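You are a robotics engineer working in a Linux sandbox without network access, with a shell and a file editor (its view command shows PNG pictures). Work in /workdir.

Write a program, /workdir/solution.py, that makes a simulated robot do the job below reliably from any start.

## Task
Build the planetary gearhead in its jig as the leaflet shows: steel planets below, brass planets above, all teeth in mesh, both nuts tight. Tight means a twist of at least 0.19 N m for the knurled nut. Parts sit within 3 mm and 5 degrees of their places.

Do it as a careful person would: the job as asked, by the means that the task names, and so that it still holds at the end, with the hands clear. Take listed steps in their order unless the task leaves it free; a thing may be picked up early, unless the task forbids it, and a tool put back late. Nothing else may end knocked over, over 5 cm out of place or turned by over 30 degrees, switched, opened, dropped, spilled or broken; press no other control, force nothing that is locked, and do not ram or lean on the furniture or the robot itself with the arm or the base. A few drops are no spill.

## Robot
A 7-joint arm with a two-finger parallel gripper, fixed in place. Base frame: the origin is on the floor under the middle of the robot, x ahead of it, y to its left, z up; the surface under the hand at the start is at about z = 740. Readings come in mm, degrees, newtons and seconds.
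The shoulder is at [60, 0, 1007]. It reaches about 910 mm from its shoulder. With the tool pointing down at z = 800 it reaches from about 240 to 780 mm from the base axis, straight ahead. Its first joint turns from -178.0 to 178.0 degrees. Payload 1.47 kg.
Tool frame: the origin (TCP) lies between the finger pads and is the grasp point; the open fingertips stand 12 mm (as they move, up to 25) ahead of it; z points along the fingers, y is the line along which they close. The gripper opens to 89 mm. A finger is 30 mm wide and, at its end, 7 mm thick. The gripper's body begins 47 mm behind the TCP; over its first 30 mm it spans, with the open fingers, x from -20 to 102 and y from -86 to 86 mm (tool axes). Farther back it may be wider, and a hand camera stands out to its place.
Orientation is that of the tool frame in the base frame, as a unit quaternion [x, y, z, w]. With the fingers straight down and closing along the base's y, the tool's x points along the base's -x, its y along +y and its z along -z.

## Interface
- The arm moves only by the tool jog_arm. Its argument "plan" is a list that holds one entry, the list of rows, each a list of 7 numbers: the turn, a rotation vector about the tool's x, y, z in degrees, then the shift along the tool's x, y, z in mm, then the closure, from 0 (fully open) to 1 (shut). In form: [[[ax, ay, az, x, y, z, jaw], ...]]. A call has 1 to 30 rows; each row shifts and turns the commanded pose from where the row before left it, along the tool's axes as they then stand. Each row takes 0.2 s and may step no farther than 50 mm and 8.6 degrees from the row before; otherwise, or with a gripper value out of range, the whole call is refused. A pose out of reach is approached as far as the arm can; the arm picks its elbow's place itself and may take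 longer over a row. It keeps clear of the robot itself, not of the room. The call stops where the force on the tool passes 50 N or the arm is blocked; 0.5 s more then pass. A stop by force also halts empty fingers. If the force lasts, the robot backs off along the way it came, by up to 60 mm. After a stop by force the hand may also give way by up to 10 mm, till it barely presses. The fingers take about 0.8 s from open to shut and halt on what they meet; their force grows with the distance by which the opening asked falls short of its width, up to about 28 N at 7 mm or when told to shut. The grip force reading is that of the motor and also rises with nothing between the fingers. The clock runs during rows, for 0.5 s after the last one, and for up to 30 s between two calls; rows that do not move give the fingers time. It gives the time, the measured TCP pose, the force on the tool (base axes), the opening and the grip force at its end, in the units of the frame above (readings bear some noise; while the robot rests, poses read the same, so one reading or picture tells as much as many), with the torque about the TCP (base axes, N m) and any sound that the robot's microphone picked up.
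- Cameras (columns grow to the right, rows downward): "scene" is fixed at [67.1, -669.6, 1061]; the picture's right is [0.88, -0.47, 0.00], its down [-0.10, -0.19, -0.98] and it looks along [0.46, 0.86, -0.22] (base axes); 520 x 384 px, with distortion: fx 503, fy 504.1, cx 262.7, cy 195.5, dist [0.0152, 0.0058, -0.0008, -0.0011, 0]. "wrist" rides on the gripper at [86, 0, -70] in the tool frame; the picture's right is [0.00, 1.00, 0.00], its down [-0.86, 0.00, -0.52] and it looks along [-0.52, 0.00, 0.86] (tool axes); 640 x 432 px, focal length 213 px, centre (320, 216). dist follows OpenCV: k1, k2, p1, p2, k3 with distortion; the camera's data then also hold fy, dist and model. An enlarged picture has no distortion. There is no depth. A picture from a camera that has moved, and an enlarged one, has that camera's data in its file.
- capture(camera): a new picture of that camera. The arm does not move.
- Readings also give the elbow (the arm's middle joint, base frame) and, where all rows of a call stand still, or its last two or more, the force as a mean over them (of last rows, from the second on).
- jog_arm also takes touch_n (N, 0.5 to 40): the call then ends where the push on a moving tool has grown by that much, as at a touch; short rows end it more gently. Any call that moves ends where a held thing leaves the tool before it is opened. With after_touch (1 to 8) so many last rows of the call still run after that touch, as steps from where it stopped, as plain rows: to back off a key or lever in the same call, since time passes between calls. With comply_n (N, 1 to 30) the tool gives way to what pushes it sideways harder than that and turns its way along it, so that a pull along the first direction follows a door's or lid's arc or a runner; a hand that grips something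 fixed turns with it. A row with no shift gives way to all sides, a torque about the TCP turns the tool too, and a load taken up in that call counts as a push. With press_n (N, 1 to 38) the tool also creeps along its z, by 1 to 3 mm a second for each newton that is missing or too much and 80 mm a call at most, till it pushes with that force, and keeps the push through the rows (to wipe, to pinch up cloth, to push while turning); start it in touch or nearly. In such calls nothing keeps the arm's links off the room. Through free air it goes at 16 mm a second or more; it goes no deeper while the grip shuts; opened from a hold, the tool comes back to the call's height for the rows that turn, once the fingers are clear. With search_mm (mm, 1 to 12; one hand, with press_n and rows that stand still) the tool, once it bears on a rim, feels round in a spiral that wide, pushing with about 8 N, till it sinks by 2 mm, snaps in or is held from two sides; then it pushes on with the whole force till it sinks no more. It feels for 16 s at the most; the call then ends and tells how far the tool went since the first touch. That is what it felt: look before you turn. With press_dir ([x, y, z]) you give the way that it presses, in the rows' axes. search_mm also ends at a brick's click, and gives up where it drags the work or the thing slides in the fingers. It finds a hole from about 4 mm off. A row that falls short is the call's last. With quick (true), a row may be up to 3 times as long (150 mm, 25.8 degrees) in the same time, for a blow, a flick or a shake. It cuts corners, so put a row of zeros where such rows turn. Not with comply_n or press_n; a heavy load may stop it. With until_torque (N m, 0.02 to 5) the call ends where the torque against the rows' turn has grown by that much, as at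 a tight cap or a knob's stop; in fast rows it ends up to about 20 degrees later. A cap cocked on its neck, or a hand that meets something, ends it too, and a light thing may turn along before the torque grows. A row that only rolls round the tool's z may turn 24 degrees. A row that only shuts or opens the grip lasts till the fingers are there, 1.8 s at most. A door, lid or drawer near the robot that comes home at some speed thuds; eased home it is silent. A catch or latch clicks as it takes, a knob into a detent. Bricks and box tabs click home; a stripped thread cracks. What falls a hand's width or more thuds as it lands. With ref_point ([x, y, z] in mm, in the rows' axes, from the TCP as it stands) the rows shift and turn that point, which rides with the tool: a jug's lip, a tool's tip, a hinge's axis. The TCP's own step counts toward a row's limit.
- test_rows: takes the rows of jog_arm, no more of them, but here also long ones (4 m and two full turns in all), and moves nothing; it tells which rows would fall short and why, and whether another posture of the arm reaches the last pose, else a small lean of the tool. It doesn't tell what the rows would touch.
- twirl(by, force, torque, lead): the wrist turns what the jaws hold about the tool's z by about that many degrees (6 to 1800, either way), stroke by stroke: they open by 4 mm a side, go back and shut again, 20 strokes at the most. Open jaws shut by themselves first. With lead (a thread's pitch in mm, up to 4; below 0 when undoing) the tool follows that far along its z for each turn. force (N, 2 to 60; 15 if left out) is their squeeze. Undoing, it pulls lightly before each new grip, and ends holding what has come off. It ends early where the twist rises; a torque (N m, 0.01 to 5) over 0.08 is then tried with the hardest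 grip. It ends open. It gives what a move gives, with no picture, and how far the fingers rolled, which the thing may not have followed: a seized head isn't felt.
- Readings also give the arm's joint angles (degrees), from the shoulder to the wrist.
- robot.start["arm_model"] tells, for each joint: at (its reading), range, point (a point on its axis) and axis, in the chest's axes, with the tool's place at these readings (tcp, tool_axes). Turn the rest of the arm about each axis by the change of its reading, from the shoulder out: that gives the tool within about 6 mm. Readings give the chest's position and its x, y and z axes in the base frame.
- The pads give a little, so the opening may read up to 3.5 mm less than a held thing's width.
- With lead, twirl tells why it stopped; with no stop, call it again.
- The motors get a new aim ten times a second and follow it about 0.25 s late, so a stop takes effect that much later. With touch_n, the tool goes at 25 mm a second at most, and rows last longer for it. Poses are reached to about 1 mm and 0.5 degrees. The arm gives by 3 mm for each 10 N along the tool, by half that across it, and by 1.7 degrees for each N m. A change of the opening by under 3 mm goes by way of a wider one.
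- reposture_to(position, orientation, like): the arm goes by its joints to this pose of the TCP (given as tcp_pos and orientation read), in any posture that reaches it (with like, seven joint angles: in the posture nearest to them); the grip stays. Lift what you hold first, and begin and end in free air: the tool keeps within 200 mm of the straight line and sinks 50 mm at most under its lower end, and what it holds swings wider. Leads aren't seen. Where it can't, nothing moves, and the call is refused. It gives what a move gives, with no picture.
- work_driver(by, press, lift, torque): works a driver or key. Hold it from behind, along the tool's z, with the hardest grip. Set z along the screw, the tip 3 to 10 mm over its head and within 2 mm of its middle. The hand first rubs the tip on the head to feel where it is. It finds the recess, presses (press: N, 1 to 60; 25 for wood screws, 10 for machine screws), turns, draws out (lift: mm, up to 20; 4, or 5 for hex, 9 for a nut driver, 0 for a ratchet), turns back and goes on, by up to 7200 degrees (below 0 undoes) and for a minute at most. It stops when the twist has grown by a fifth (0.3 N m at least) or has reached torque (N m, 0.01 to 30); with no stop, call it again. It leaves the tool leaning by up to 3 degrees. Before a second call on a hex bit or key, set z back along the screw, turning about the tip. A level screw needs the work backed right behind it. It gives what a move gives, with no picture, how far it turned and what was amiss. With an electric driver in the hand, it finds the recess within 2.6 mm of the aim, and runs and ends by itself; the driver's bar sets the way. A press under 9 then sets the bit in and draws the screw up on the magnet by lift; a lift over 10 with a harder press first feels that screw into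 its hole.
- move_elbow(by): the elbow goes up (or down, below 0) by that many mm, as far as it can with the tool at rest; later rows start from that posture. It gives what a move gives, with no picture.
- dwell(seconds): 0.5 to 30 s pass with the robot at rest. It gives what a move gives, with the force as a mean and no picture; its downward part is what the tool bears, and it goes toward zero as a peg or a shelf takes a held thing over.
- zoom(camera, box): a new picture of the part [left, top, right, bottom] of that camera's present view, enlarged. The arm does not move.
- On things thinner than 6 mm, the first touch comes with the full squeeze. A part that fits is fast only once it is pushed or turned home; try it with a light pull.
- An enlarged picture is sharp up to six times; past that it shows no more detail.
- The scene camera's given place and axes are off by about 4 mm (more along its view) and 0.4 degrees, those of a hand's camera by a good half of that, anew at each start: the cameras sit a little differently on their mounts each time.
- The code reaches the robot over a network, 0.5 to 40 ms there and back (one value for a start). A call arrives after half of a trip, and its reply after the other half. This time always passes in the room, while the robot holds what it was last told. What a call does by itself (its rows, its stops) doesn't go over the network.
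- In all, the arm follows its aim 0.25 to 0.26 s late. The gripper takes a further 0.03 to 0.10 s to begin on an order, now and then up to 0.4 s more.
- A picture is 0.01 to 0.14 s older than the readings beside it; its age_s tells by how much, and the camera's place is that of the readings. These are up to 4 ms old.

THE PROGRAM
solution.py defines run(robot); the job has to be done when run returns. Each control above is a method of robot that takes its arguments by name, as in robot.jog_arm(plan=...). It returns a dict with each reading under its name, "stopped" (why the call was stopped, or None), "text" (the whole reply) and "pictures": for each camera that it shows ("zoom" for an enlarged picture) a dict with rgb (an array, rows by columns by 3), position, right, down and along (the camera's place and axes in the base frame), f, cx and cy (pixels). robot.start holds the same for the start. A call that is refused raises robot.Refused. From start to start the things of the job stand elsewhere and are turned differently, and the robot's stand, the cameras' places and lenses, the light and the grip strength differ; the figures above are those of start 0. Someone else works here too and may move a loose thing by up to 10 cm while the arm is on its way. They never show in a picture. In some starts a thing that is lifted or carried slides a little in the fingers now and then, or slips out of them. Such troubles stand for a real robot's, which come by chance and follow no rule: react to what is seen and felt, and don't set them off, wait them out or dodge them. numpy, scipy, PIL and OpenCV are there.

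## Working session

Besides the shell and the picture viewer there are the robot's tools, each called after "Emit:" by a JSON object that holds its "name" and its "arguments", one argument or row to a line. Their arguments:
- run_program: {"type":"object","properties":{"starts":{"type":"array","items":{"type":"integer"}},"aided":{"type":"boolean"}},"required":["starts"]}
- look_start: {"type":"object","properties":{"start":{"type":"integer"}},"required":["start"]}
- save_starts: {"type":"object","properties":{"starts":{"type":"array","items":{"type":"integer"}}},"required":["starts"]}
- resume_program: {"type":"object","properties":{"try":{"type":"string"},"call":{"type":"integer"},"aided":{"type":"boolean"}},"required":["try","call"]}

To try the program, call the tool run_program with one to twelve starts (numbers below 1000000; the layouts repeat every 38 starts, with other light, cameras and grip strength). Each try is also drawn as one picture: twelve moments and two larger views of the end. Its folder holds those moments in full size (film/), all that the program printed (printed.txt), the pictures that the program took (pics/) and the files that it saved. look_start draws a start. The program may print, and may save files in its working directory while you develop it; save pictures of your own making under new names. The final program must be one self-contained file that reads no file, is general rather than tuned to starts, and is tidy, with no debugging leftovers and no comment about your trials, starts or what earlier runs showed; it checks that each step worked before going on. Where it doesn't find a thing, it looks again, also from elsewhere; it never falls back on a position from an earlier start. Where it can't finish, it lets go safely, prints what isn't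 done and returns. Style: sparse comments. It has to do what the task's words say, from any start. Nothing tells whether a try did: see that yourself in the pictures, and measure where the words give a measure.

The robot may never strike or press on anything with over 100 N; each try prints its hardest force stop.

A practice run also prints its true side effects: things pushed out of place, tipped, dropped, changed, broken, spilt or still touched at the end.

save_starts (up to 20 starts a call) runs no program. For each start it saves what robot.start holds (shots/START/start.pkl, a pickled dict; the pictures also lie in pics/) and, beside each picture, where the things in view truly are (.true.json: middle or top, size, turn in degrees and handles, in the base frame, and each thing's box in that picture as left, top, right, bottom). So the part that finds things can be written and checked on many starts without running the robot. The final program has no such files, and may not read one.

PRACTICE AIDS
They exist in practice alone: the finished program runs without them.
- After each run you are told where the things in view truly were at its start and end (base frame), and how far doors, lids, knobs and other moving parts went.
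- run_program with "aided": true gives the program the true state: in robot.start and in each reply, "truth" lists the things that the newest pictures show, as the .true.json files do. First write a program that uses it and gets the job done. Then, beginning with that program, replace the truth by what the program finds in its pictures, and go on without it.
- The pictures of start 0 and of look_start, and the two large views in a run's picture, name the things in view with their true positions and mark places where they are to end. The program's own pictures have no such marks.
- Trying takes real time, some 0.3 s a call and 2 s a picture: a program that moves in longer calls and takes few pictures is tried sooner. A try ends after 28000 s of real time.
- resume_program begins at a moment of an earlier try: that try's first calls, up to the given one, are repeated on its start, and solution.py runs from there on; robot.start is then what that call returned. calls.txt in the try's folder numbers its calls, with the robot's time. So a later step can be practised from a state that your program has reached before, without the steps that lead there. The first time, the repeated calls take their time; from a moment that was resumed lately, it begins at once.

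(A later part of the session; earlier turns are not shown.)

```bash
cd /workdir; cat dev/b_find.py
```

```text
# ---------------------------------------------------------------- finding things

PROPPED = (50, 50, 5, 5, 5, 50)


class Plan:
    """A square grid over a piece of the bench."""

    def __init__(self, low, high, step):
        self.step = step
        self.xy = np.stack(np.meshgrid(np.arange(low[0], high[0], step), np.arange(low[1], high[1], step)), -1)

    @staticmethod
    def under(view, step):
        corners = view.on_plane(np.array([[0, 0], [0, 1], [1, 0], [1, 1]]) * view.size, BENCH_Z)[:, :2]
        below = view.camera.p[:2]
        return Plan(np.maximum(corners.min(0), below - 380), np.minimum(corners.max(0), below + 380), step)

    def at(self, z):
        return np.dstack([self.xy, np.broadcast_to(z, self.xy.shape[:2])])

    def draw(self, view, z, image):
        pixels = view.project(self.at(z))
        return view.sample(pixels, image), view.inside(pixels, 2)


def edge_field(rgb):
    """Edge strength (0 to 1) times the cosine and the sine of twice the edges' direction."""
    gx, gy = cv2.Sobel(rgb, -1, 1, 0) / 4, cv2.Sobel(rgb, -1, 0, 1) / 4
    c, s = cv2.transform(gx * gx - gy * gy, np.ones((1, 3))), cv2.transform(gx * gy, np.full((1, 3), 2.0))
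    size = np.sqrt(cv2.magnitude(c, s)) + 1e-3
    return [v / (size * (size + 12.0)) for v in (c, s)]


def circle_score(field, radii):
    n = int(max(radii)) + 3
    x, y = np.meshgrid(np.arange(-n, n + 1.0), np.arange(-n, n + 1.0))
    band = sum(np.exp(-((np.hypot(x, y) - r) / 0.7) ** 2) / np.sqrt(r) for r in radii)
    band, turn = band / band.sum(), 2 * np.arctan2(y, x)
    return sum(cv2.filter2D(f, -1, (band * w).astype(np.float32), borderType=cv2.BORDER_CONSTANT)
               for f, w in zip(field, (np.cos(turn), np.sin(turn))))


def colour_name(rgb):
    r, g, b = rgb + 6.0
    if r > 1.22 * b and r > 0.92 * g:
        return 'brass'
    if b > 1.22 * max(r, g):
        return 'blue'
    return 'green' if g > 1.2 * r and g > b else 'grey'


def colour_at(view, points):
    return np.median(view.sample(view.project(points)), axis=0)


def has_colour(view, kind, pose):
    face = [polar(r, a, kind.face) for r in np.linspace(*kind.patch, 3) for a in range(5, 360, 20)]
    colour = colour_at(view, pose.apply(face))
    if kind is SUN:
        gear = SHAPES['gear'].seen_from(pose.inverse().apply(view.camera.p))[0]
        if colour_at(view, pose.apply(gear)).sum() > 0.45 * colour.sum():
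            return False
    return colour_name(colour) == kind.colour


def crispness(shape, view, pose):
    """Edge strength across the model's edges less that along them, so that clutter counts for nothing."""
    points, tangents, ridge = shape.seen_from(pose.inverse().apply(view.camera.p))
    points, tangents = pose.apply(points), tangents @ pose.R.T
    seen = view.inside(view.project(points), 5)
    across = view.response(points, tangents, ridge, np.array([-0.15, 0, 0.15]))[0].max(-1)
    along = view.response(points, np.cross(tangents, unit(points - view.camera.p)), ridge & False, np.zeros(1))[0]
    return float((np.where(ridge, across, across - along[:, 0]) * seen).sum() / max(seen.sum(), 0.7 * len(seen)))


def shows(view, part):
    """Whether the view takes in the part's middle, from steeply enough."""
    rim = part.face + [polar(min(part.kind.radius, 22), a) for a in range(0, 360, 60)]
    return view.inside(view.project(rim), 3).all() and unit(view.camera.p - part.face)[2] > 0.74


def candidates(view, kinds, foot, least):
    """Things of these kinds that the round edges and the colours in the view suggest."""
    plan, fields, out = Plan.under(view, 0.7), {}, []
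    for kind in kinds:
        z = foot + round(kind.face)
        if z not in fields:
            rgb, seen = plan.draw(view, z, view.smooth)
            fields[z] = [f * seen for f in edge_field(rgb)]
        score = circle_score(fields[z], np.array(kind.circles) / plan.step)
        peaks = np.argwhere((score >= cv2.dilate(score, np.ones((15, 15)))) & (score > least))
        parts = [Part(kind, upright([*plan.xy[i, j], foot]), score[i, j]) for i, j in peaks]
        parts = [p for p in parts if shows(view, p) and has_colour(view, kind, p.pose)]
        out += sorted(parts, key=lambda p: -p.fit)[:kind.count + 5]
    return out


def judge(part, views, sigma=STANDING, reaches=(1.2, 0.8, 0.5), shape=None):
    """Fits the part to all views that show it, and rates the fit."""
    shape, views = shape or part.kind.shape, [v for v in views if shows(v, part)]
    if not views:
        return Part(part.kind, part.pose, 0.0)
    pose, _ = refine(shape, views, part.pose, sigma, reaches)
    fits = [crispness(shape, v, pose) * has_colour(v, part.kind, pose) for v in views]
    return Part(part.kind, pose, (np.mean(fits) * 0.8 + max(fits) * 0.2) / part.kind.usual, part.astray)


def face_about(part, view):
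    kind = part.kind
    part.pose = best_of(kind.shape, [view], turned(part.pose, kind.period / 2, min(3.0, 90 / kind.radius)), 0.3)


def recognise(views, kinds, foot, known=(), propped=False):
    """Rated guesses at the things in the views; a propped thing may stand a little raised and tilted."""
    out = list(known)
    for view in views:
        for part in candidates(view, kinds, foot, 0.3 if propped else 0.38):
            kind = part.kind
            if any(p.kind is kind and p.fit > 0.7 and np.linalg.norm(p.pose.p - part.pose.p) < 4 for p in out):
                continue
            face_about(part, view)
            if propped:
                part = judge(part, [view], PROPPED, (2.0, 1.2, 0.8, 0.5))
            if crispness(kind.shape, view, part.pose) > 0.25 * kind.usual:
                out.append(judge(part, views, FREE, (3.0, 2.0, 1.2, 0.8, 0.5)) if propped else judge(part, views))
    return [p for p in out if not p.fallen and p.pose.p[2] > BENCH_Z - 5]


def axes_round(step, widest):
    """Turns that point a part's axis evenly in all directions, up to the widest tilt."""
    return [rot(polar(tilt, a)) for tilt in np.linspace(0, widest, widest // 90 * round(90 / step) + 1)
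            for a in np.linspace(0, 360, int(360 / step * np.sin(np.radians(tilt))) + 1, endpoint=False)]


class Sketch:
    """A view's edges, coarse and smeared, to rate rough poses quickly."""

    def __init__(self, view, spot):
        self.view, shrink = view, min(1.0, view.depth(spot) / view.f / 0.6)
        small = cv2.resize(view.smooth, None, fx=shrink, fy=shrink, interpolation=cv2.INTER_AREA)
        self.field = cv2.GaussianBlur(np.dstack(edge_field(small)), (0, 0), 1.5)
        self.f, self.centre = np.float32(view.f * shrink), np.float32((view.centre + 0.5) * shrink - 0.5)

    def rate(self, shape, pose, shifts):
        view, camera = self.view, self.view.camera
        points, tangents, _ = shape.seen_from(pose.inverse().apply(camera.p))
        points = pose.apply(points)
        along = view.project(points + tangents @ pose.R.T) - view.project(points)
        turn = 2 * np.arctan2(along[:, 1], along[:, 0])
        d = np.float32(camera.inverse().apply(points)).T[:, None] + np.float32(shifts @ camera.R).T[..., None]
        x, y = d[:2] * (self.f / d[2]) + self.centre[:, None, None]
        field = cv2.remap(self.field, x, y, cv2.INTER_LINEAR).reshape(len(shifts), -1)
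        return field @ np.float32(np.c_[-np.cos(turn), -np.sin(turn)].ravel()) / np.sqrt(len(points))


def surface(points, places, radius):
    """Height of the highest point within the radius of each place."""
    groups = cKDTree(points[:, :2]).query_ball_point(places[..., :2].reshape(-1, 2), radius)
    return np.array([points[group, 2].max(initial=0.0) for group in groups])


class Relief:
    """The upper surface of the known things about a spot."""

    def __init__(self, things, spot, bench):
        self.spot, self.bench, self.plan = spot, bench, Plan(spot - 160, spot + 160, 2.0)
        self.points = np.vstack([p.tops for p in things])
        swollen = surface(self.points, self.plan.xy, 3.6).reshape(self.plan.xy.shape[:2])
        self.heights = np.maximum(cv2.erode(swollen, cv2.getStructuringElement(cv2.MORPH_ELLIPSE, (5, 5))), bench)

    def over(self, points):
        column, row = np.clip(np.round((points[:, :2] - self.plan.xy[0, 0]) / self.plan.step), 0, 159).astype(int).T
        return points[:, 2] - self.heights[row, column]

    def open_to(self, view, points):
        rays = unit(view.camera.p - points)
        return np.all([self.over(points + d * rays) > -1 for d in range(6, 120, 3)], axis=0)

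    def open_share(self, view, shape, pose):
        return self.open_to(view, pose.apply(shape.seen_from(pose.inverse().apply(view.camera.p))[0])).mean()

    def clear_views(self, views, shape, pose):
        """The views in which little of the shape is hidden; failing that, the best one."""
        shares = [self.open_share(view, shape, pose) for view in views]
        return [view for view, share in zip(views, shares) if share >= min(0.75, max(shares))]

    def resting_places(self, kind, span):
        """Places for a part's middle, each with the height of a surface on which it might rest there."""
        steps = spread(span, 2.0 if span < 50 else 2.5)
        grid = np.array([[*(self.spot[:2] + (x, y)), self.bench] for x in steps for y in steps if np.hypot(x, y) < 1.1 * span])
        places, levels = [grid], np.round((self.points[:, 2] - self.bench) / 4)
        for level in np.unique(levels):
            z = surface(self.points[levels == level], grid, 0.6 * kind.body.size)
            places.append(np.c_[grid[:, :2], z][z > 0])
        return np.vstack([p + UP * rise for p in places for rise in ((0, 7, 14) if kind.period == 180 else (0,))])


def rough_poses(views, kind, span, relief):
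    """Some distinct guesses at the place and axis of a part that may lie any way up."""
    body, spot = kind.body, relief.spot
    sketches, places = [Sketch(view, spot) for view in views], relief.resting_places(kind, span)
    seen = np.array([relief.open_to(view, places + UP * 0.8 * body.size) for view in views])
    weights, room = seen / np.maximum(seen.sum(0), 1) ** 0.75, relief.over(places)
    rough, out = [], []
    for R in axes_round(np.clip(250 / body.size, 9, 18), 90 if kind.either_way else 180):
        rise = -((body.round_points - body.middle) @ R[2]).min()
        pose, free = Pose(spot - R @ body.middle, R), np.flatnonzero((room + rise > -2) & seen.any(0))
        for batch in np.array_split(free, len(free) // 1500 + 1):
            shifts = places[batch] + UP * rise - spot
            score = sum(w[batch] * sketch.rate(body.lathe, pose, shifts) for w, sketch in zip(weights, sketches))
            rough.append((score.max(), Part(kind, pose.shifted(shifts[score.argmax()]))))
    for _, part in sorted(rough, key=lambda guess: -guess[0]):
        if len(out) < 6 + span // 4 and not any(
                p.pose.R[:, 2] @ part.pose.R[:, 2] > 0.94 and np.linalg.norm(p.middle - part.middle) < 6 for p in out):
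            out.append(part)
    return [part.pose for part in out]


def recognise_any_way(views, kind, span, relief):
    """Rated guesses at a part in any attitude, on the bench or on the known things."""
    body, out = kind.body, []
    inner = body.shape.points - 1.5 * unit(body.shape.points - body.middle)
    for pose in rough_poses(views, kind, span, relief):
        clear = relief.clear_views(views, body.lathe, pose)
        pose = refine(body.lathe, clear, pose, (9, 9, 4, 9, 9, 9), (3.0, 2.0, 1.2, 0.8))[0]
        pose = max(turned(pose, kind.period / 2, 3), key=lambda p: sum(rate(body.shape, v, [p], 0.3) for v in clear))
        pose = refine(body.shape, clear, pose, FREE, (1.2, 0.8, 0.5))[0]
        if kind.either_way and pose.tilt > 90:
            pose = pose * Pose(2 * body.middle, FLIP)
        part = Part(kind, pose, sum(crispness(body.shape, v, pose) for v in clear) / max(len(clear), 1.3) / kind.any_way, True)
        if pose.tilt < 20:
            erect = judge(Part(kind, upright(part.middle - body.middle, pose.yaw), astray=True), clear, PROPPED, (2.0, 1.2, 0.8, 0.5))
            part = erect if erect.fit > part.fit and not erect.fallen else part
        points = part.pose.apply(body.points)
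        colours = [colour_name(colour_at(v, part.pose.apply(inner))) for v in clear]
        # Steel mirrors the blue and green around it.
        coloured = kind.colour in colours or (kind.colour == 'grey' and 'brass' not in colours and part.fit > 0.8)
        if coloured and points[:, 2].min() > relief.bench - 3.5 and np.mean(relief.over(points) < -3) < 0.2:
            out.append(part)
    return out


def sort_out(guesses, views, counts, rank):
    """The best guesses that do not explain the same spot, no more of a kind than there are."""
    out = []
    for part in sorted(guesses, key=rank, reverse=True):
        view = min(views, key=lambda v: np.linalg.norm(v.camera.p - part.face))
        rivals = [p for p in out if np.linalg.norm(p.face - part.face) < 150]
        if (part.fit > 0.5 and sum(p.kind is part.kind for p in out) < counts[part.kind]
                and not any(p.clashes(part, view) for p in rivals)):
            out.append(part)
    return out


class Ground:
    """Where bare bench has been seen, and the tall things (leaflet, bin) behind it."""

    def __init__(self):
        self.plan = Plan((150, -750), (1100, 750), 2.0)
        self.bare = np.zeros(self.plan.xy.shape[:2], bool)
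        self.yellow = self.bare.copy()
        self.tall = np.zeros((0, 3))

    def bare_in(self, view):
        """Large smooth patches of the bench's colour; also what is yellow."""
        rgb, seen = self.plan.draw(view, BENCH_Z, cv2.GaussianBlur(view.smooth, (0, 0), 1.0) + 10)
        rough = cv2.morphologyEx(np.log(rgb), cv2.MORPH_GRADIENT, np.ones((3, 3))).max(-1) > 0.16
        count, patch = cv2.connectedComponents((seen & ~rough).astype(np.uint8), connectivity=4)
        green = (rgb[..., 1] > 1.2 * rgb[..., 0]) & (rgb[..., 1] > rgb[..., 2])
        size, greens = np.bincount(patch.ravel(), minlength=count), np.bincount(patch[green], minlength=count)
        bare = ((size > 500) & (greens > 0.25 * size))[patch] & (patch > 0)
        return bare, seen & (rgb[..., :2].min(-1) > 1.7 * rgb[..., 2])

    def strangers(self, views, things, kind):
        """Spots where something of about the kind's size that is none of the things hides the bench, likeliest first."""
        found, corner, step = [], self.plan.xy[0, 0], self.plan.step
        for view in views:
            eye, known = view.camera.p, np.zeros(self.bare.shape, np.uint8)
            for thing in things:
                points = np.vstack([thing.tops, thing.tops * [1, 1, 0] + UP * BENCH_Z])
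                shade = eye + (points - eye) * (BENCH_Z - eye[2]) / (points[:, 2:] - eye[2])
                cv2.fillConvexPoly(known, cv2.convexHull(np.int32((shade[:, :2] - corner) / step + 0.5)), 1)
            left = ~self.bare_in(view)[0] & (cv2.dilate(known, np.ones((7, 7))) == 0)
            left = cv2.morphologyEx(left.astype(np.uint8), cv2.MORPH_OPEN, np.ones((5, 5)))
            _, _, stats, centres = cv2.connectedComponentsWithStats(left)
            for area, centre in zip(stats[1:, 4] * step ** 2, centres[1:]):
                share, spot = area / (2 * kind.body.size + 6) ** 2, np.r_[corner + centre * step, BENCH_Z]
                if share < 3 and spot[0] > 250 and unit(eye - spot)[2] > 0.68:
                    found.append((min(share, 1 / share, 0.5), spot + (eye - spot) * 12 / (eye[2] - BENCH_Z)))
        spots = []
        while found:
            group = max(([f for f in found if np.linalg.norm(f[1] - spot) < 20] for _, spot in found),
                        key=lambda group: sum(weight for weight, _ in group))
            spots.append(np.mean([spot for _, spot in group], axis=0))
            found = [f for f in found if np.linalg.norm(f[1] - spots[-1]) > 25]
        return spots

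    def add(self, views):
        for view in views:
            bare, yellow = self.bare_in(view)
            self.bare |= bare
            self.yellow |= yellow
        disc = cv2.getStructuringElement(cv2.MORPH_ELLIPSE, (41, 41))
        covered = cv2.morphologyEx((~self.bare).astype(np.uint8), cv2.MORPH_OPEN, disc) > 0
        behind = covered & (self.plan.xy[..., 0] > 740)
        inward = cv2.distanceTransform(behind.astype(np.uint8), cv2.DIST_L2, 5) * self.plan.step
        height = np.minimum(2.3 * inward, 300)
        walls = cv2.morphologyEx((self.yellow & behind).astype(np.uint8), cv2.MORPH_OPEN, np.ones((7, 7)))
        height = np.maximum(height, 110.0 * cv2.dilate(walls, np.ones((9, 9))))
        self.tall = self.plan.at(BENCH_Z + height)[::3, ::3][((height > 0) & (inward < 150))[::3, ::3]]


class Hold:
    """How a part sits between the fingers. pose is in the tool's frame.

    One picture tells depth poorly, so depth is taken from the moment of the grip unless the part has slid since.
    """

    def __init__(self, part, view, width):
        self.kind, self.width = part.kind, width
        self.shape = SHAPES['shaft'] if part.kind is SUN and not part.fallen else part.shape
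        self.spin = 0.01 if part.kind in (SUN, NUT) or part.fallen else 6
        pose = self.fit(view, turned(part.pose, self.spin, 2), 1.6, False)
        self.pose, self.crisp = view.tool.inverse() * pose, crispness(self.shape, view, pose)
        self.bias = self.fit(view, [pose], 0, True).inverse() * pose

    def fit(self, view, poses, span, free):
        pose = best_of(self.shape, [view], shifted(poses, span, 0.4, view.tool.R[:, :2]), 0.16)
        depth = 3.0 if self.kind is not SUN else 0.2
        sigma = (50, 50, depth, 0.3, 4, self.spin) if free else (50, 50, 0.02, 0.2, 0.2, self.spin)
        return refine(self.shape, [view], pose, sigma, (0.8, 0.5, 0.35, 0.35), view.tool.R)[0]

    def update(self, view):
        """Measures anew; returns by how many degrees the part has tipped, or 90 if it cannot be made out."""
        old = view.tool * self.pose
        pose = self.fit(view, turned(old, self.spin, 2), 1.2, False)
        crisp = crispness(self.shape, view, pose)
        if np.linalg.norm(pose.p - old.p) > 0.4 or crisp < 0.7 * self.crisp:
            middle = Pose(old.apply(UP * self.kind.face))
            tipped = [middle * Pose([0, 0, 0], rot(a * view.tool.R[:, 1])) * middle.inverse() * old
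                      for a in spread(24, 8)]
            slid = best_of(self.shape, [view], shifted([old], 9, 0.5, view.tool.R[:, ::2]), 0.25)
            tries = [self.fit(view, poses, span, True) for poses, span in (([pose], 4.0), ([slid], 0.8), (tipped, 4.0))]
            fits = [crispness(self.shape, view, p) * w for p, w in zip(tries, (1.0, 0.97, 0.9))]
            pose, crisp = tries[int(np.argmax(fits))] * self.bias, max(fits)
        if crisp < 0.5 * self.crisp:
            return 90.0
        self.pose = view.tool.inverse() * pose
        return Pose(pose.p, old.R.T @ pose.R).tilt
```

```bash
cd /workdir; cat dev/b_parts.py dev/b_arm.py
```

```text
# ---------------------------------------------------------------- the parts

def disc_points(radius, z, at=(0, 0), step=3.0):
    out = [[at[0], at[1], z]]
    for r in np.arange(radius, 0.1, -2 * step):
        out += [polar(r, a, z) + [at[0], at[1], 0] for a in np.linspace(0, 360, int(6.3 * r / step) + 5)[1:]]
    return np.array(out)


def box_points(x0, x1, y0, y1, z, step=4.0):
    x, y = np.meshgrid(np.linspace(x0, x1, int((x1 - x0) / step) + 2), np.linspace(y0, y1, int((y1 - y0) / step) + 2))
    return np.c_[x.ravel(), y.ravel(), np.full(x.size, z)]


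def eared_points(z, hole=0.0):
    points = np.vstack([disc_points(30, z), box_points(29, 48, -8, 8, z), box_points(-48, -29, -8, 8, z)])
    return points[np.hypot(points[:, 0], points[:, 1]) >= hole]


def carrier_points(top):
    pins = [disc_points(2.5, top + 11.6, polar(PIN_RADIUS, a)) for a in (0, 120, 240)]
    return np.vstack([disc_points(21.3, top)] + pins)


class Body:
    """A part as seen from any side, made of cylinders (radius, from, to, ribs, place) and rims (radius, height).

    lathe has only the edges that do not turn with the part; points lie on its surface; handles: cylinders to grip.
    """

    def __init__(self, cylinders, rims=(), ears=(), studs=()):
        self.shape, self.lathe, points = Shape(), Shape(), []
        for radius, low, high, ribs, *at in cylinders:
            count, place = int(8 * np.sqrt(radius)), at or (0, 0)
            for shape in [self.shape] + [self.lathe] * (not at):
                shape.solid(radius, low, high, place).arc(radius, low, count, place).arc(radius, high, count, place)
                shape.shaft(radius, low + 1.5, high - 1.5, int(np.sqrt(4 * (high - low))), place)
                for angle in np.linspace(0, 360, ribs, endpoint=False):
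                    shape.line(polar(radius, angle, low + 1.5), polar(radius, angle, high - 1.5), 3)
            points += [disc_points(radius, z, place) for z in np.linspace(low, high, int((high - low) / 6) + 2)]
        for (radius, z), shape in itertools.product(rims, (self.shape, self.lathe)):
            shape.arc(radius, z, int(8 * np.sqrt(radius)))
        self.round_points = np.vstack(points)
        self.handles = [(*max(cylinders)[:3], 0)] + [(2.6, 62, 82, x) for x in studs]
        for z, side in itertools.product(ears, (1, -1)):
            self.shape.ear(z, side).solid(8, *ears, (side * STUD, 0))
            points.append(box_points(29, 48, -8, 8, z) * [side, 1, 1])
        self.points = np.vstack(points)
        self.middle = UP * self.lathe.points[:, 2].max() / 2
        self.size = float(np.linalg.norm(self.lathe.points - self.middle, axis=1).max())


def pins_on(top):
    return [(2.5, top, top + 11, 0, *polar(PIN_RADIUS, a)[:2]) for a in (0, 120, 240)]


PLANET_BODY = Body([(9.3, 0.3, 11.7, 12)], [(6.58, 0), (6.58, 12), (3.4, 0), (3.4, 12)])
BODIES = {
    'housing': Body([(18.3, 0, 14, 0), (29.9, 14, 28, 0), (2.6, 28, 95, 0, STUD, 0), (2.6, 28, 95, 0, -STUD, 0)],
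                    [(12.85, 28), (7.9, 28)], (14, 28), (STUD, -STUD)),
    'output': Body([(6, 0, 44.2, 0), (21.5, 44.4, 52, 0), *pins_on(52.2)]),
    'middle': Body([(9.3, 0.3, 12.4, 12), (21.5, 12.6, 20.2, 0), *pins_on(20.4)], [(5.7, 0)]),
    'steel': PLANET_BODY, 'brass': PLANET_BODY,
    'ring': Body([(29.9, 0, 21.4, 0)], [(27.3, 0), (27.3, 21.4)], (0, 21.4)),
    'sun': Body([(9.3, 0.3, 14, 12), (5.95, 14, 32.2, 0)], [(5.7, 0)]),
    'cover': Body([(29.9, 0, 10, 0)], [(17.58, 12.1)], (0, 10)),
    'nut': Body([(6.8, 0, 9, 0), (12.3, 9, 20, 12)], [(3.35, 0), (3.35, 20)])}


def either_end(*angles):
    return [a + end for a in angles for end in (0, 180)]


class Kind:
    """A kind of thing; lengths in mm from the middle of its foot.

    face: height of its main face; circles: radii of round edges there; patch: radii between which it has its colour;
    period: the turn after which it looks the same; usual, any_way: how crisply its models fit as a rule;
    tops: upper surface; width: between the fingers; tip: height of the fingertips; grips: headings of the hand;
    steady: the tilt from which it falls back onto its foot.
    """

    def __init__(self, name, label, count, colour, face, circles, patch, period, usual, tops,
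                 width=0.0, tip=0.0, grips=(), steady=0.0):
        self.label, self.count, self.colour, self.face = label, count, colour, face
        self.circles, self.patch, self.period, self.usual, self.tops = circles, patch, period, usual, tops
        self.width, self.tip, self.grips, self.steady = width, tip, grips, steady
        self.name, self.shape, self.body = name, SHAPES[name], BODIES.get(name)
        self.either_way, self.any_way = name in ('steel', 'brass', 'ring'), min(usual, 0.33)
        self.radius = float(np.hypot(tops[:, 0], tops[:, 1]).max())
        self.height = float(tops[:, 2].max())


PITCH = (-36.0, 62.0)
ANY = list(range(0, 360, 15))
ON_FLATS = [a + 7.5 for a in ANY]
BETWEEN_TEETH = list(range(15, 360, 30))
CLEAR_OF_EARS = either_end(0, 12, -12, 24, -24, 36, -36)
STUD_TOPS = np.vstack([disc_points(3, 95, (s * STUD, 0)) for s in (1, -1)])
PLANET_TOPS = disc_points(9.65, 12, step=2)

JIG = Kind('jig', 'jig', 1, 'grey', JIG_TOP, (18.75,), (20, 24), 180, 0.4,
           np.vstack([box_points(-49, 49, -25.5, 25.5, JIG_TOP), box_points(-73.5, 73.5, -47, 47, 9),
                      box_points(34, 46, -15, 15, JIG_TOP + 6), box_points(-46, -34, -15, 15, JIG_TOP + 6)]))
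STAND = Kind('stand', 'carrier stand', 1, 'blue', 24, (10.5,), (14, 22), 360, 0.5, box_points(-108, 32, -26, 42, 24))
HOUSING = Kind('housing', 'output housing', 1, 'blue', 28, (29.8, 12.85, 7.9), (17, 27), 180, 0.37,
               np.vstack([eared_points(28), STUD_TOPS]), 60, 17, either_end(0, 10, -10), 18)
OUTPUT = Kind('output', 'output carrier', 1, 'grey', 52.2, (21.3,), (2, 12), 120, 0.33,
              carrier_points(52.2), 42.6, 46, ON_FLATS, 5)
MIDDLE = Kind('middle', 'middle carrier', 1, 'grey', 20.4, (21.3,), (2, 12), 120, 0.33,
              carrier_points(20.4), 42.6, 15, ON_FLATS, 12)
STEEL = Kind('steel', 'steel planet', 3, 'grey', 12, (6.58, 3.4), (4.2, 5.8), 30, 0.4,
             PLANET_TOPS, 19, 4.5, BETWEEN_TEETH, 45)
BRASS = Kind('brass', 'brass planet', 3, 'brass', 12, (6.58, 3.4), (4.2, 5.8), 30, 0.45,
             PLANET_TOPS, 19, 4.5, BETWEEN_TEETH, 45)
RING = Kind('ring', 'toothed ring', 2, 'grey', 21.4, (29.8, 27.3), (28.2, 29), 180, 0.46,
            eared_points(21.5, 23), 60, 6, CLEAR_OF_EARS, 50)
SUN = Kind('sun', 'sun gear', 1, 'grey', 32.5, (5.2,), (0.5, 3), 30, 0.27,
           np.vstack([disc_points(9.65, 14), disc_points(6, 33)]), 12, 18, ANY, 18)
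COVER = Kind('cover', 'input cover', 1, 'blue', 11, (29.8, 17.58), (20, 27), 180, 0.47,
             np.vstack([eared_points(10), disc_points(17.6, 12)]), 60, 2, CLEAR_OF_EARS, 50)
NUT = Kind('nut', 'knurled nut', 2, 'brass', 20, (12.08, 3.2), (4.5, 10.5), 15, 0.5,
           disc_points(12.5, 20), 25, 9, ANY, 12)
PARTS = (HOUSING, OUTPUT, MIDDLE, STEEL, BRASS, RING, SUN, COVER, NUT)


class Part:
    """fit: 1 where its model fits the pictures as well as usual; astray: it has fallen or rests on other things."""

    def __init__(self, kind, pose, fit=1.0, astray=False):
        self.kind, self.pose, self.fit, self.astray = kind, pose, fit, astray

    @property
    def face(self):
        return self.pose.apply(UP * self.kind.face)

    @property
    def middle(self):
        return self.pose.apply(self.kind.body.middle)

    @property
    def fallen(self):
        return self.pose.R[2, 2] < np.cos(np.radians(8))

    @property
    def shape(self):
        return self.kind.body.shape if self.fallen else self.kind.shape

    @property
    def tops(self):
        return self.pose.apply(self.kind.body.points if self.fallen else self.kind.tops)

    def covers(self, other, view):
        """Whether the other's middle lies within this one's outline, in the view or from straight above."""
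        outline = self.pose.apply(self.kind.tops[self.kind.tops[:, 2] < self.kind.face + 15])
        if outside(outline[:, :2], other.face[None, :2])[0] < 0:
            return True
        if self.kind in (JIG, STAND) and other.kind in (OUTPUT, MIDDLE):
            return False
        return outside(view.project(outline), view.project(other.face[None]))[0] < 0

    def clashes(self, other, view):
        if self.astray or other.astray:
            return self.kind.colour == other.kind.colour and np.linalg.norm(self.face - other.face) < 6
        return self.covers(other, view) or other.covers(self, view)


def grip_of(kind, heading, offset=0.0, lean=0.0, at=None, width=None):
    """The tool's pose in the part's frame. lean tips the fingers toward the heading; at: where their tips go."""
    if at is None:
        at = UP * max(kind.tip, 1.5 + 15 * np.sin(np.radians(lean)))
    return Aim.pitched(at - polar(offset, heading), heading, lean).backed(tip_ahead(width or kind.width))


def upright_grips(part):
    """Grips on a standing part, with their width and a cost for leaning the hand outward."""
    kind = part.kind
    holds = [(None, kind.width, kind.grips + either_end(45, -45) * (kind in (RING, COVER)))]
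    holds += [(np.array([s * STUD, 0, 52.0]), 5, ANY) for s in (1, -1) if kind is HOUSING]
    for (at, width, headings), lean in itertools.product(holds, range(0, 36, 4)):
        for heading in headings:
            outward = abs(wrap(part.pose.yaw + heading - azimuth(part.pose.p))) <= 65
            if not lean or (outward and (kind is not HOUSING or at is not None)):
                yield grip_of(kind, heading, 0, lean, at, width), width, 0.01 * lean


def standing(kind, held):
    """The hand's pitch that stands a held part up best, the tilt left then, and how far it is below the tool."""
    wanted = np.degrees(np.arctan2(held.R[0, 2], -held.R[2, 2])) * (abs(held.R[1, 2]) < 0.8)
    if kind.either_way:
        wanted = wrap(wanted - np.mean(PITCH), 180) + np.mean(PITCH)
    pitch = np.clip(wanted, *PITCH)
    return pitch, abs(wanted - pitch), -(Aim.pitched(LEVEL, 0, pitch) * held).apply(kind.body.points)[:, 2].min()


def righting_grips(part, radius, low, high, aside):
    """Grips on one handle of a fallen part, with a cost for a poor hold and for the tilt and drop of setting it down."""
    kind, up, width = part.kind, part.pose.R[2], 2 * radius
    handle, tip = np.outer(np.linspace(low, high, 9), UP) + [aside, 0, 0], tip_ahead(width)
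    fingers = hand_boxes(width, width + 8)
    spots = np.array([[x, 0, tip - depth] for x in range(-12, 13, 3) for depth in (3, 5, 8, 12, 18)])
    at_edge = np.exp(-np.minimum(15 - abs(spots[:, 0]), tip - spots[:, 2]) / 3)
    headings = np.degrees(np.arctan2(up[1], up[0])) + np.arange(0, 360, 15)
    for heading, turn in itertools.product(headings, range(-177, 180, 6)):
        grip = Aim.pitched(handle[4], heading, turn)
        upward = up @ grip.R
        if -upward[2] < np.cos(np.radians(40)) or abs(upward[1]) > 0.55:
            continue
        lines = grip.inverse().apply(handle) + spots[:, None]
        overlap = np.mean((abs(lines[..., 0]) < 14.5) & (lines[..., 2] < tip - 0.5), axis=1)
        pitch, tilt, below = standing(kind, grip.inverse())
        hand = Aim.pitched(LEVEL, 0, pitch)
        upset = tilt + np.maximum(spots @ hand.R[2] - below - lowest(hand, fingers), 0)
        costs = (0.3 * (1 - overlap + at_edge) + 0.6 * np.minimum(upset / kind.steady, 1) ** 2 + upset / 150
                 + 0.5 * abs(upward[1]))
        for i in np.flatnonzero((overlap > 0.5) & (lowest(part.pose * grip, fingers) - spots @ upward > BENCH_Z)):
            yield grip * Pose(-spots[i]), width, costs[i]


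def end_grips(part):
    """Grips across the ends of a small lying part, which serve only to get it into the open."""
    axis, length = part.pose.R[:, 2], 2 * part.kind.body.middle[2]
    if part.kind.radius < 13 and abs(axis[2]) < 0.25:
        across = either_end(np.degrees(np.arctan2(axis[1], axis[0])) + 90)
        for heading, pitch, x, depth in itertools.product(across, range(-36, 37, 6), range(-12, 13, 3), (0, 3, 6)):
            aim = Aim.pitched(part.middle, heading, pitch) * Pose([x, 0, depth - tip_ahead(length)])
            yield part.pose.inverse() * aim, length, 1.2 + 0.03 * (abs(x) - depth) + 0.002 * abs(pitch)


def stray_grips(part):
    return [option for handle in part.kind.body.handles for option in righting_grips(part, *handle)] + list(end_grips(part))


# ---------------------------------------------------------------- the arm

OPEN = 89.0
SHOULDER = np.array([60.0, 0.0, 1007.0])
FLIP = np.diag([1.0, -1.0, -1.0])
CAMERA = np.array([85.6, 0.0, -70.0])
LEVEL = np.zeros(3)
ROLL_LIMIT = 160.0
STRETCH = (150.0, 638.0)
UPPER_ARM, FOREARM = 295.0, 350.0


class Trouble(Exception):
    """A step went wrong and may be tried again."""


class Lost(Exception):
    """The job cannot go on."""


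def tip_ahead(gap):
    """How far the fingertips stand ahead of the TCP."""
    return np.sqrt(55.0 ** 2 - (gap / 2 - 9.0) ** 2) - 30.0


def azimuth(p):
    return float(np.degrees(np.arctan2(p[1] - SHOULDER[1], p[0] - SHOULDER[0])))


def hand_boxes(shut, wide):
    """Room that the hand needs between two openings: x from, x to, |y| from, |y| to, farthest z."""
    tip, out = max(tip_ahead(shut), tip_ahead(wide)), wide / 2
    boxes = [(-15, 15, shut / 2, out + 7, tip), (-11, 11, shut / 2, out + 14, tip - 8.5),
             (-24, 30, -1, 52, -47), (28, 104, -1, 22, -47), (-48, 104, -1, 56, -77)]
    for rise in range(0, 36, 4):
        outer = min(out + 16 + (rise + 2) * (1.58 - 0.01 * wide), 58 + 0.33 * wide)
        boxes.append((-13, 13, shut / 2 - rise, outer, tip - 41 - rise))
    return np.array(boxes, float)


def clearance(tool, boxes, points):
    """Least distance (below 0: overlap) of the points from the hand, as it comes along its z."""
    local = (points - tool.p) @ tool.R
    local = local[(np.abs(local[:, 1]) < 110) & (np.abs(local[:, 0] - 28) < 100)]
    local = local[(local[:, 2] < -20) | (np.abs(local[:, 0]) < 25 + np.abs(boxes[boxes[:, 4] > -45, :2]).max())]
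    if not len(local):
        return 25.0
    x, y, z = local[:, :1], np.abs(local[:, 1:2]), local[:, 2:]
    apart = np.stack([np.maximum(boxes[:, 0] - x, x - boxes[:, 1]), np.maximum(boxes[:, 2] - y, y - boxes[:, 3]),
                      z - boxes[:, 4]])
    distance = np.linalg.norm(np.maximum(apart, 0), axis=0) + np.minimum(apart.max(0), 0)
    return float(min(distance.min(), 25.0))


def lowest(tool, boxes):
    """Height of the hand's lowest corner."""
    x, y, z = tool.R[2]
    return float((tool.p[2] + np.minimum(x * boxes[:, 0], x * boxes[:, 1]) - abs(y) * boxes[:, 3] + z * boxes[:, 4]).min())


class Aim(Pose):
    """A tool pose. The heading of the tool's x is not wrapped, so it also fixes the wrist's roll."""

    def __init__(self, p, heading, lean=LEVEL):
        self.heading, self.lean = float(heading), np.array(lean, float)
        super().__init__(p, rot(lean) @ rot_z(heading) @ FLIP)

    @staticmethod
    def pitched(p, heading, pitch):
        """The fingers are tipped toward the heading, which lifts the camera."""
        return Aim(p, heading, polar(-pitch, heading + 90))

    @staticmethod
    def of(pose, near=None):
        near = azimuth(pose.p) if near is None else near
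        turned = Pose(pose.p, pose.R @ FLIP)
        return Aim(pose.p, near + wrap(turned.yaw - near), lean_of(turned.R[:, 2]))

    def shifted(self, by):
        return Aim(self.p + by, self.heading, self.lean)

    def at_height(self, z):
        return self.shifted(UP * (z - self.p[2]))

    def backed(self, by):
        return self.shifted(-by * self.R[:, 2])

    def toward(self, other, t, turn=None):
        turn = t if turn is None else turn
        return Aim(self.p + t * (other.p - self.p), self.heading + turn * (other.heading - self.heading),
                   self.lean + turn * (other.lean - self.lean))

    def wrist(self):
        """The wrist's place, from the shoulder."""
        flange = self.p - 247.0 * self.R[:, 2]
        inward = SHOULDER - flange
        return flange + 76.0 * unit(inward - (inward @ self.R[:, 2]) * self.R[:, 2]) - SHOULDER

    def stretch(self):
        return float(np.linalg.norm(self.wrist()))

    def bend(self):
        """Angle between the forearm and the tool, below 0 where the wrist has flipped over."""
        way, span = unit(self.wrist()), self.stretch()
        along = np.clip((span ** 2 + FOREARM ** 2 - UPPER_ARM ** 2) / (2 * span * FOREARM), -1, 1)
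        across, over, z = np.sqrt(1 - along ** 2), unit(UP - way[2] * way), self.R[:, 2]
        angle = np.degrees(np.arccos((along * way - across * over) @ z))
        return float(angle if (across * way + along * over) @ z < 0.1 else -angle)

    def in_reach(self):
        return (STRETCH[0] < self.stretch() < STRETCH[1] - 4 and self.bend() > 26
                and abs(azimuth(self.p) - self.heading) + np.linalg.norm(self.lean) <= ROLL_LIMIT)

    def pulled_in(self):
        """The nearest aim at this height that the arm reaches."""
        turn = azimuth(self.p)
        aim = Aim(self.p, turn + np.clip(self.heading - turn, -ROLL_LIMIT, ROLL_LIMIT), self.lean)
        for _ in range(3):
            aim = aim.shifted(polar(np.clip(aim.stretch(), *STRETCH) - aim.stretch(), turn))
        return aim


class Arm:
    """pose is the last reading; aim is the commanded pose, from which rows go on."""

    def __init__(self, robot):
        self.robot = robot
        self.mount, self.offset = np.zeros(6), np.zeros(3)
        self.jaw, self.sightings = 0.0, []
        self.read(robot.start)
        view = self.view(robot.start['pictures']['wrist'])
        self.focal, self.centre, self.size = view.f, view.centre, view.size

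    def read(self, reply, expected=None, steady=False):
        measured = Pose(reply['tcp_pos'] + self.offset, Rotation.from_quat(reply['orientation']).as_matrix())
        self.joints = reply['joint angles']
        self.pose = Aim.of(measured, azimuth(measured.p) - self.joints[6] if expected is None else expected.heading)
        self.gap = float(reply['finger_gap'])
        self.force = np.array(reply.get('mean force', reply['force']), float)
        self.reply = reply
        self.stopped = reply['stopped'] or ('out of reach' if 'out of reach' in reply['text'] else '')
        if expected is None or self.stopped or np.linalg.norm(rotvec(expected.R.T @ measured.R)) > 0.8:
            self.aim = self.pose
        else:
            steady = steady and np.linalg.norm(expected.p - measured.p) < 1.3
            self.aim = expected.toward(self.pose, 0.4 if steady else 1.0, 0.3)

    def view(self, picture):
        """The picture as a view. The readings are brought into line with the camera's places, which lie a bit off."""
        view, tool = View(picture, self.mount), self.pose
        self.sightings.append(np.r_[view.told.p - tool.apply(CAMERA) + self.offset, rotvec(tool.R.T @ view.told.R)])
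        mean = np.mean(self.sightings, axis=0)
        change, self.offset = mean[:3] - self.offset, mean[:3]
        self.pose, self.aim = self.pose.shifted(change), self.aim.shifted(change)
        self.camera = Pose(CAMERA, rot(mean[3:]))
        view.tool = view.told * self.camera.inverse()
        return view

    def run(self, rows, **options):
        rows = np.array(rows, float)
        for i in range(0, len(rows), 30):
            batch, expected = rows[i:i + 30], self.aim
            for row in batch:
                expected = Aim.of(expected * Pose(row[3:6], rot(row[:3])), expected.heading)
            steady = 'comply_n' in options or not batch[:, :6].any()
            self.read(self.robot.jog_arm(plan=[batch.tolist()], **options), expected, steady)
            if self.stopped:
                return

    def still(self, count=1):
        return [[0, 0, 0, 0, 0, 0, self.jaw]] * count

    def rows_through(self, aims, step, turn=8.0):
        rows, last = [], self.aim
        for aim in aims:
            tipping = np.linalg.norm(aim.lean - last.lean)
            count = max(np.linalg.norm(aim.p - last.p) / step, (abs(aim.heading - last.heading) + tipping) / turn)
            count = max(1, int(np.ceil(count)))
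            previous = last
            for i in range(count):
                here = last.toward(aim, (i + 1) / count)
                change = previous.inverse() * here
                rows.append([*rotvec(change.R), *change.p, self.jaw])
                previous = here
            last = aim
        return rows

    def move(self, *aims, step=40.0, **options):
        self.run(self.rows_through(aims, step) + self.still(), **options)

    def glide(self, aim, step=5.0, comply=30.0, **options):
        """A short move in the compliant mode, which lands more exactly."""
        self.run(self.rows_through([aim], step, 3.0), comply_n=comply, **options)

    def settle(self, aim):
        for _ in range(3):
            self.glide(aim)
            if np.linalg.norm((aim.p - self.aim.p) * [1, 1, 0.5]) < 0.25:
                return

    def press(self, force, rows, **options):
        self.run(self.still(rows), press_n=force, **options)

    def set_gap(self, gap):
        self.jaw = float(np.clip(1 - gap / OPEN, 0, 1))
        self.run(self.still(2))

    def unwind(self, aim):
        """Goes by the joints to the aim, with the elbow up."""
        turn = azimuth(aim.p)
        try:
            self.read(self.robot.reposture_to(
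                position=aim.p.tolist(), orientation=Rotation.from_matrix(aim.R).as_quat().tolist(),
                like=[turn, 0.0, 0.0, 110.0, 0.0, 70.0, turn - aim.heading]), aim)
        except self.robot.Refused:
            self.move(aim)

    def look(self, point, radius):
        """An enlarged picture of the ball about the point."""
        d = (self.pose * self.camera).inverse().apply(point)
        middle = self.centre + self.focal * d[:2] / d[2]
        half = radius * self.focal * np.linalg.norm(d) / d[2] ** 2
        half = np.clip(half / self.size[1], 1 / 12, 0.5) * self.size
        middle = np.clip(middle, half, self.size - half)
        box = [int(round(v)) for v in (*(middle - half), *(middle + half))]
        return self.view(self.robot.zoom(camera='wrist', box=box)['pictures']['zoom'])
```

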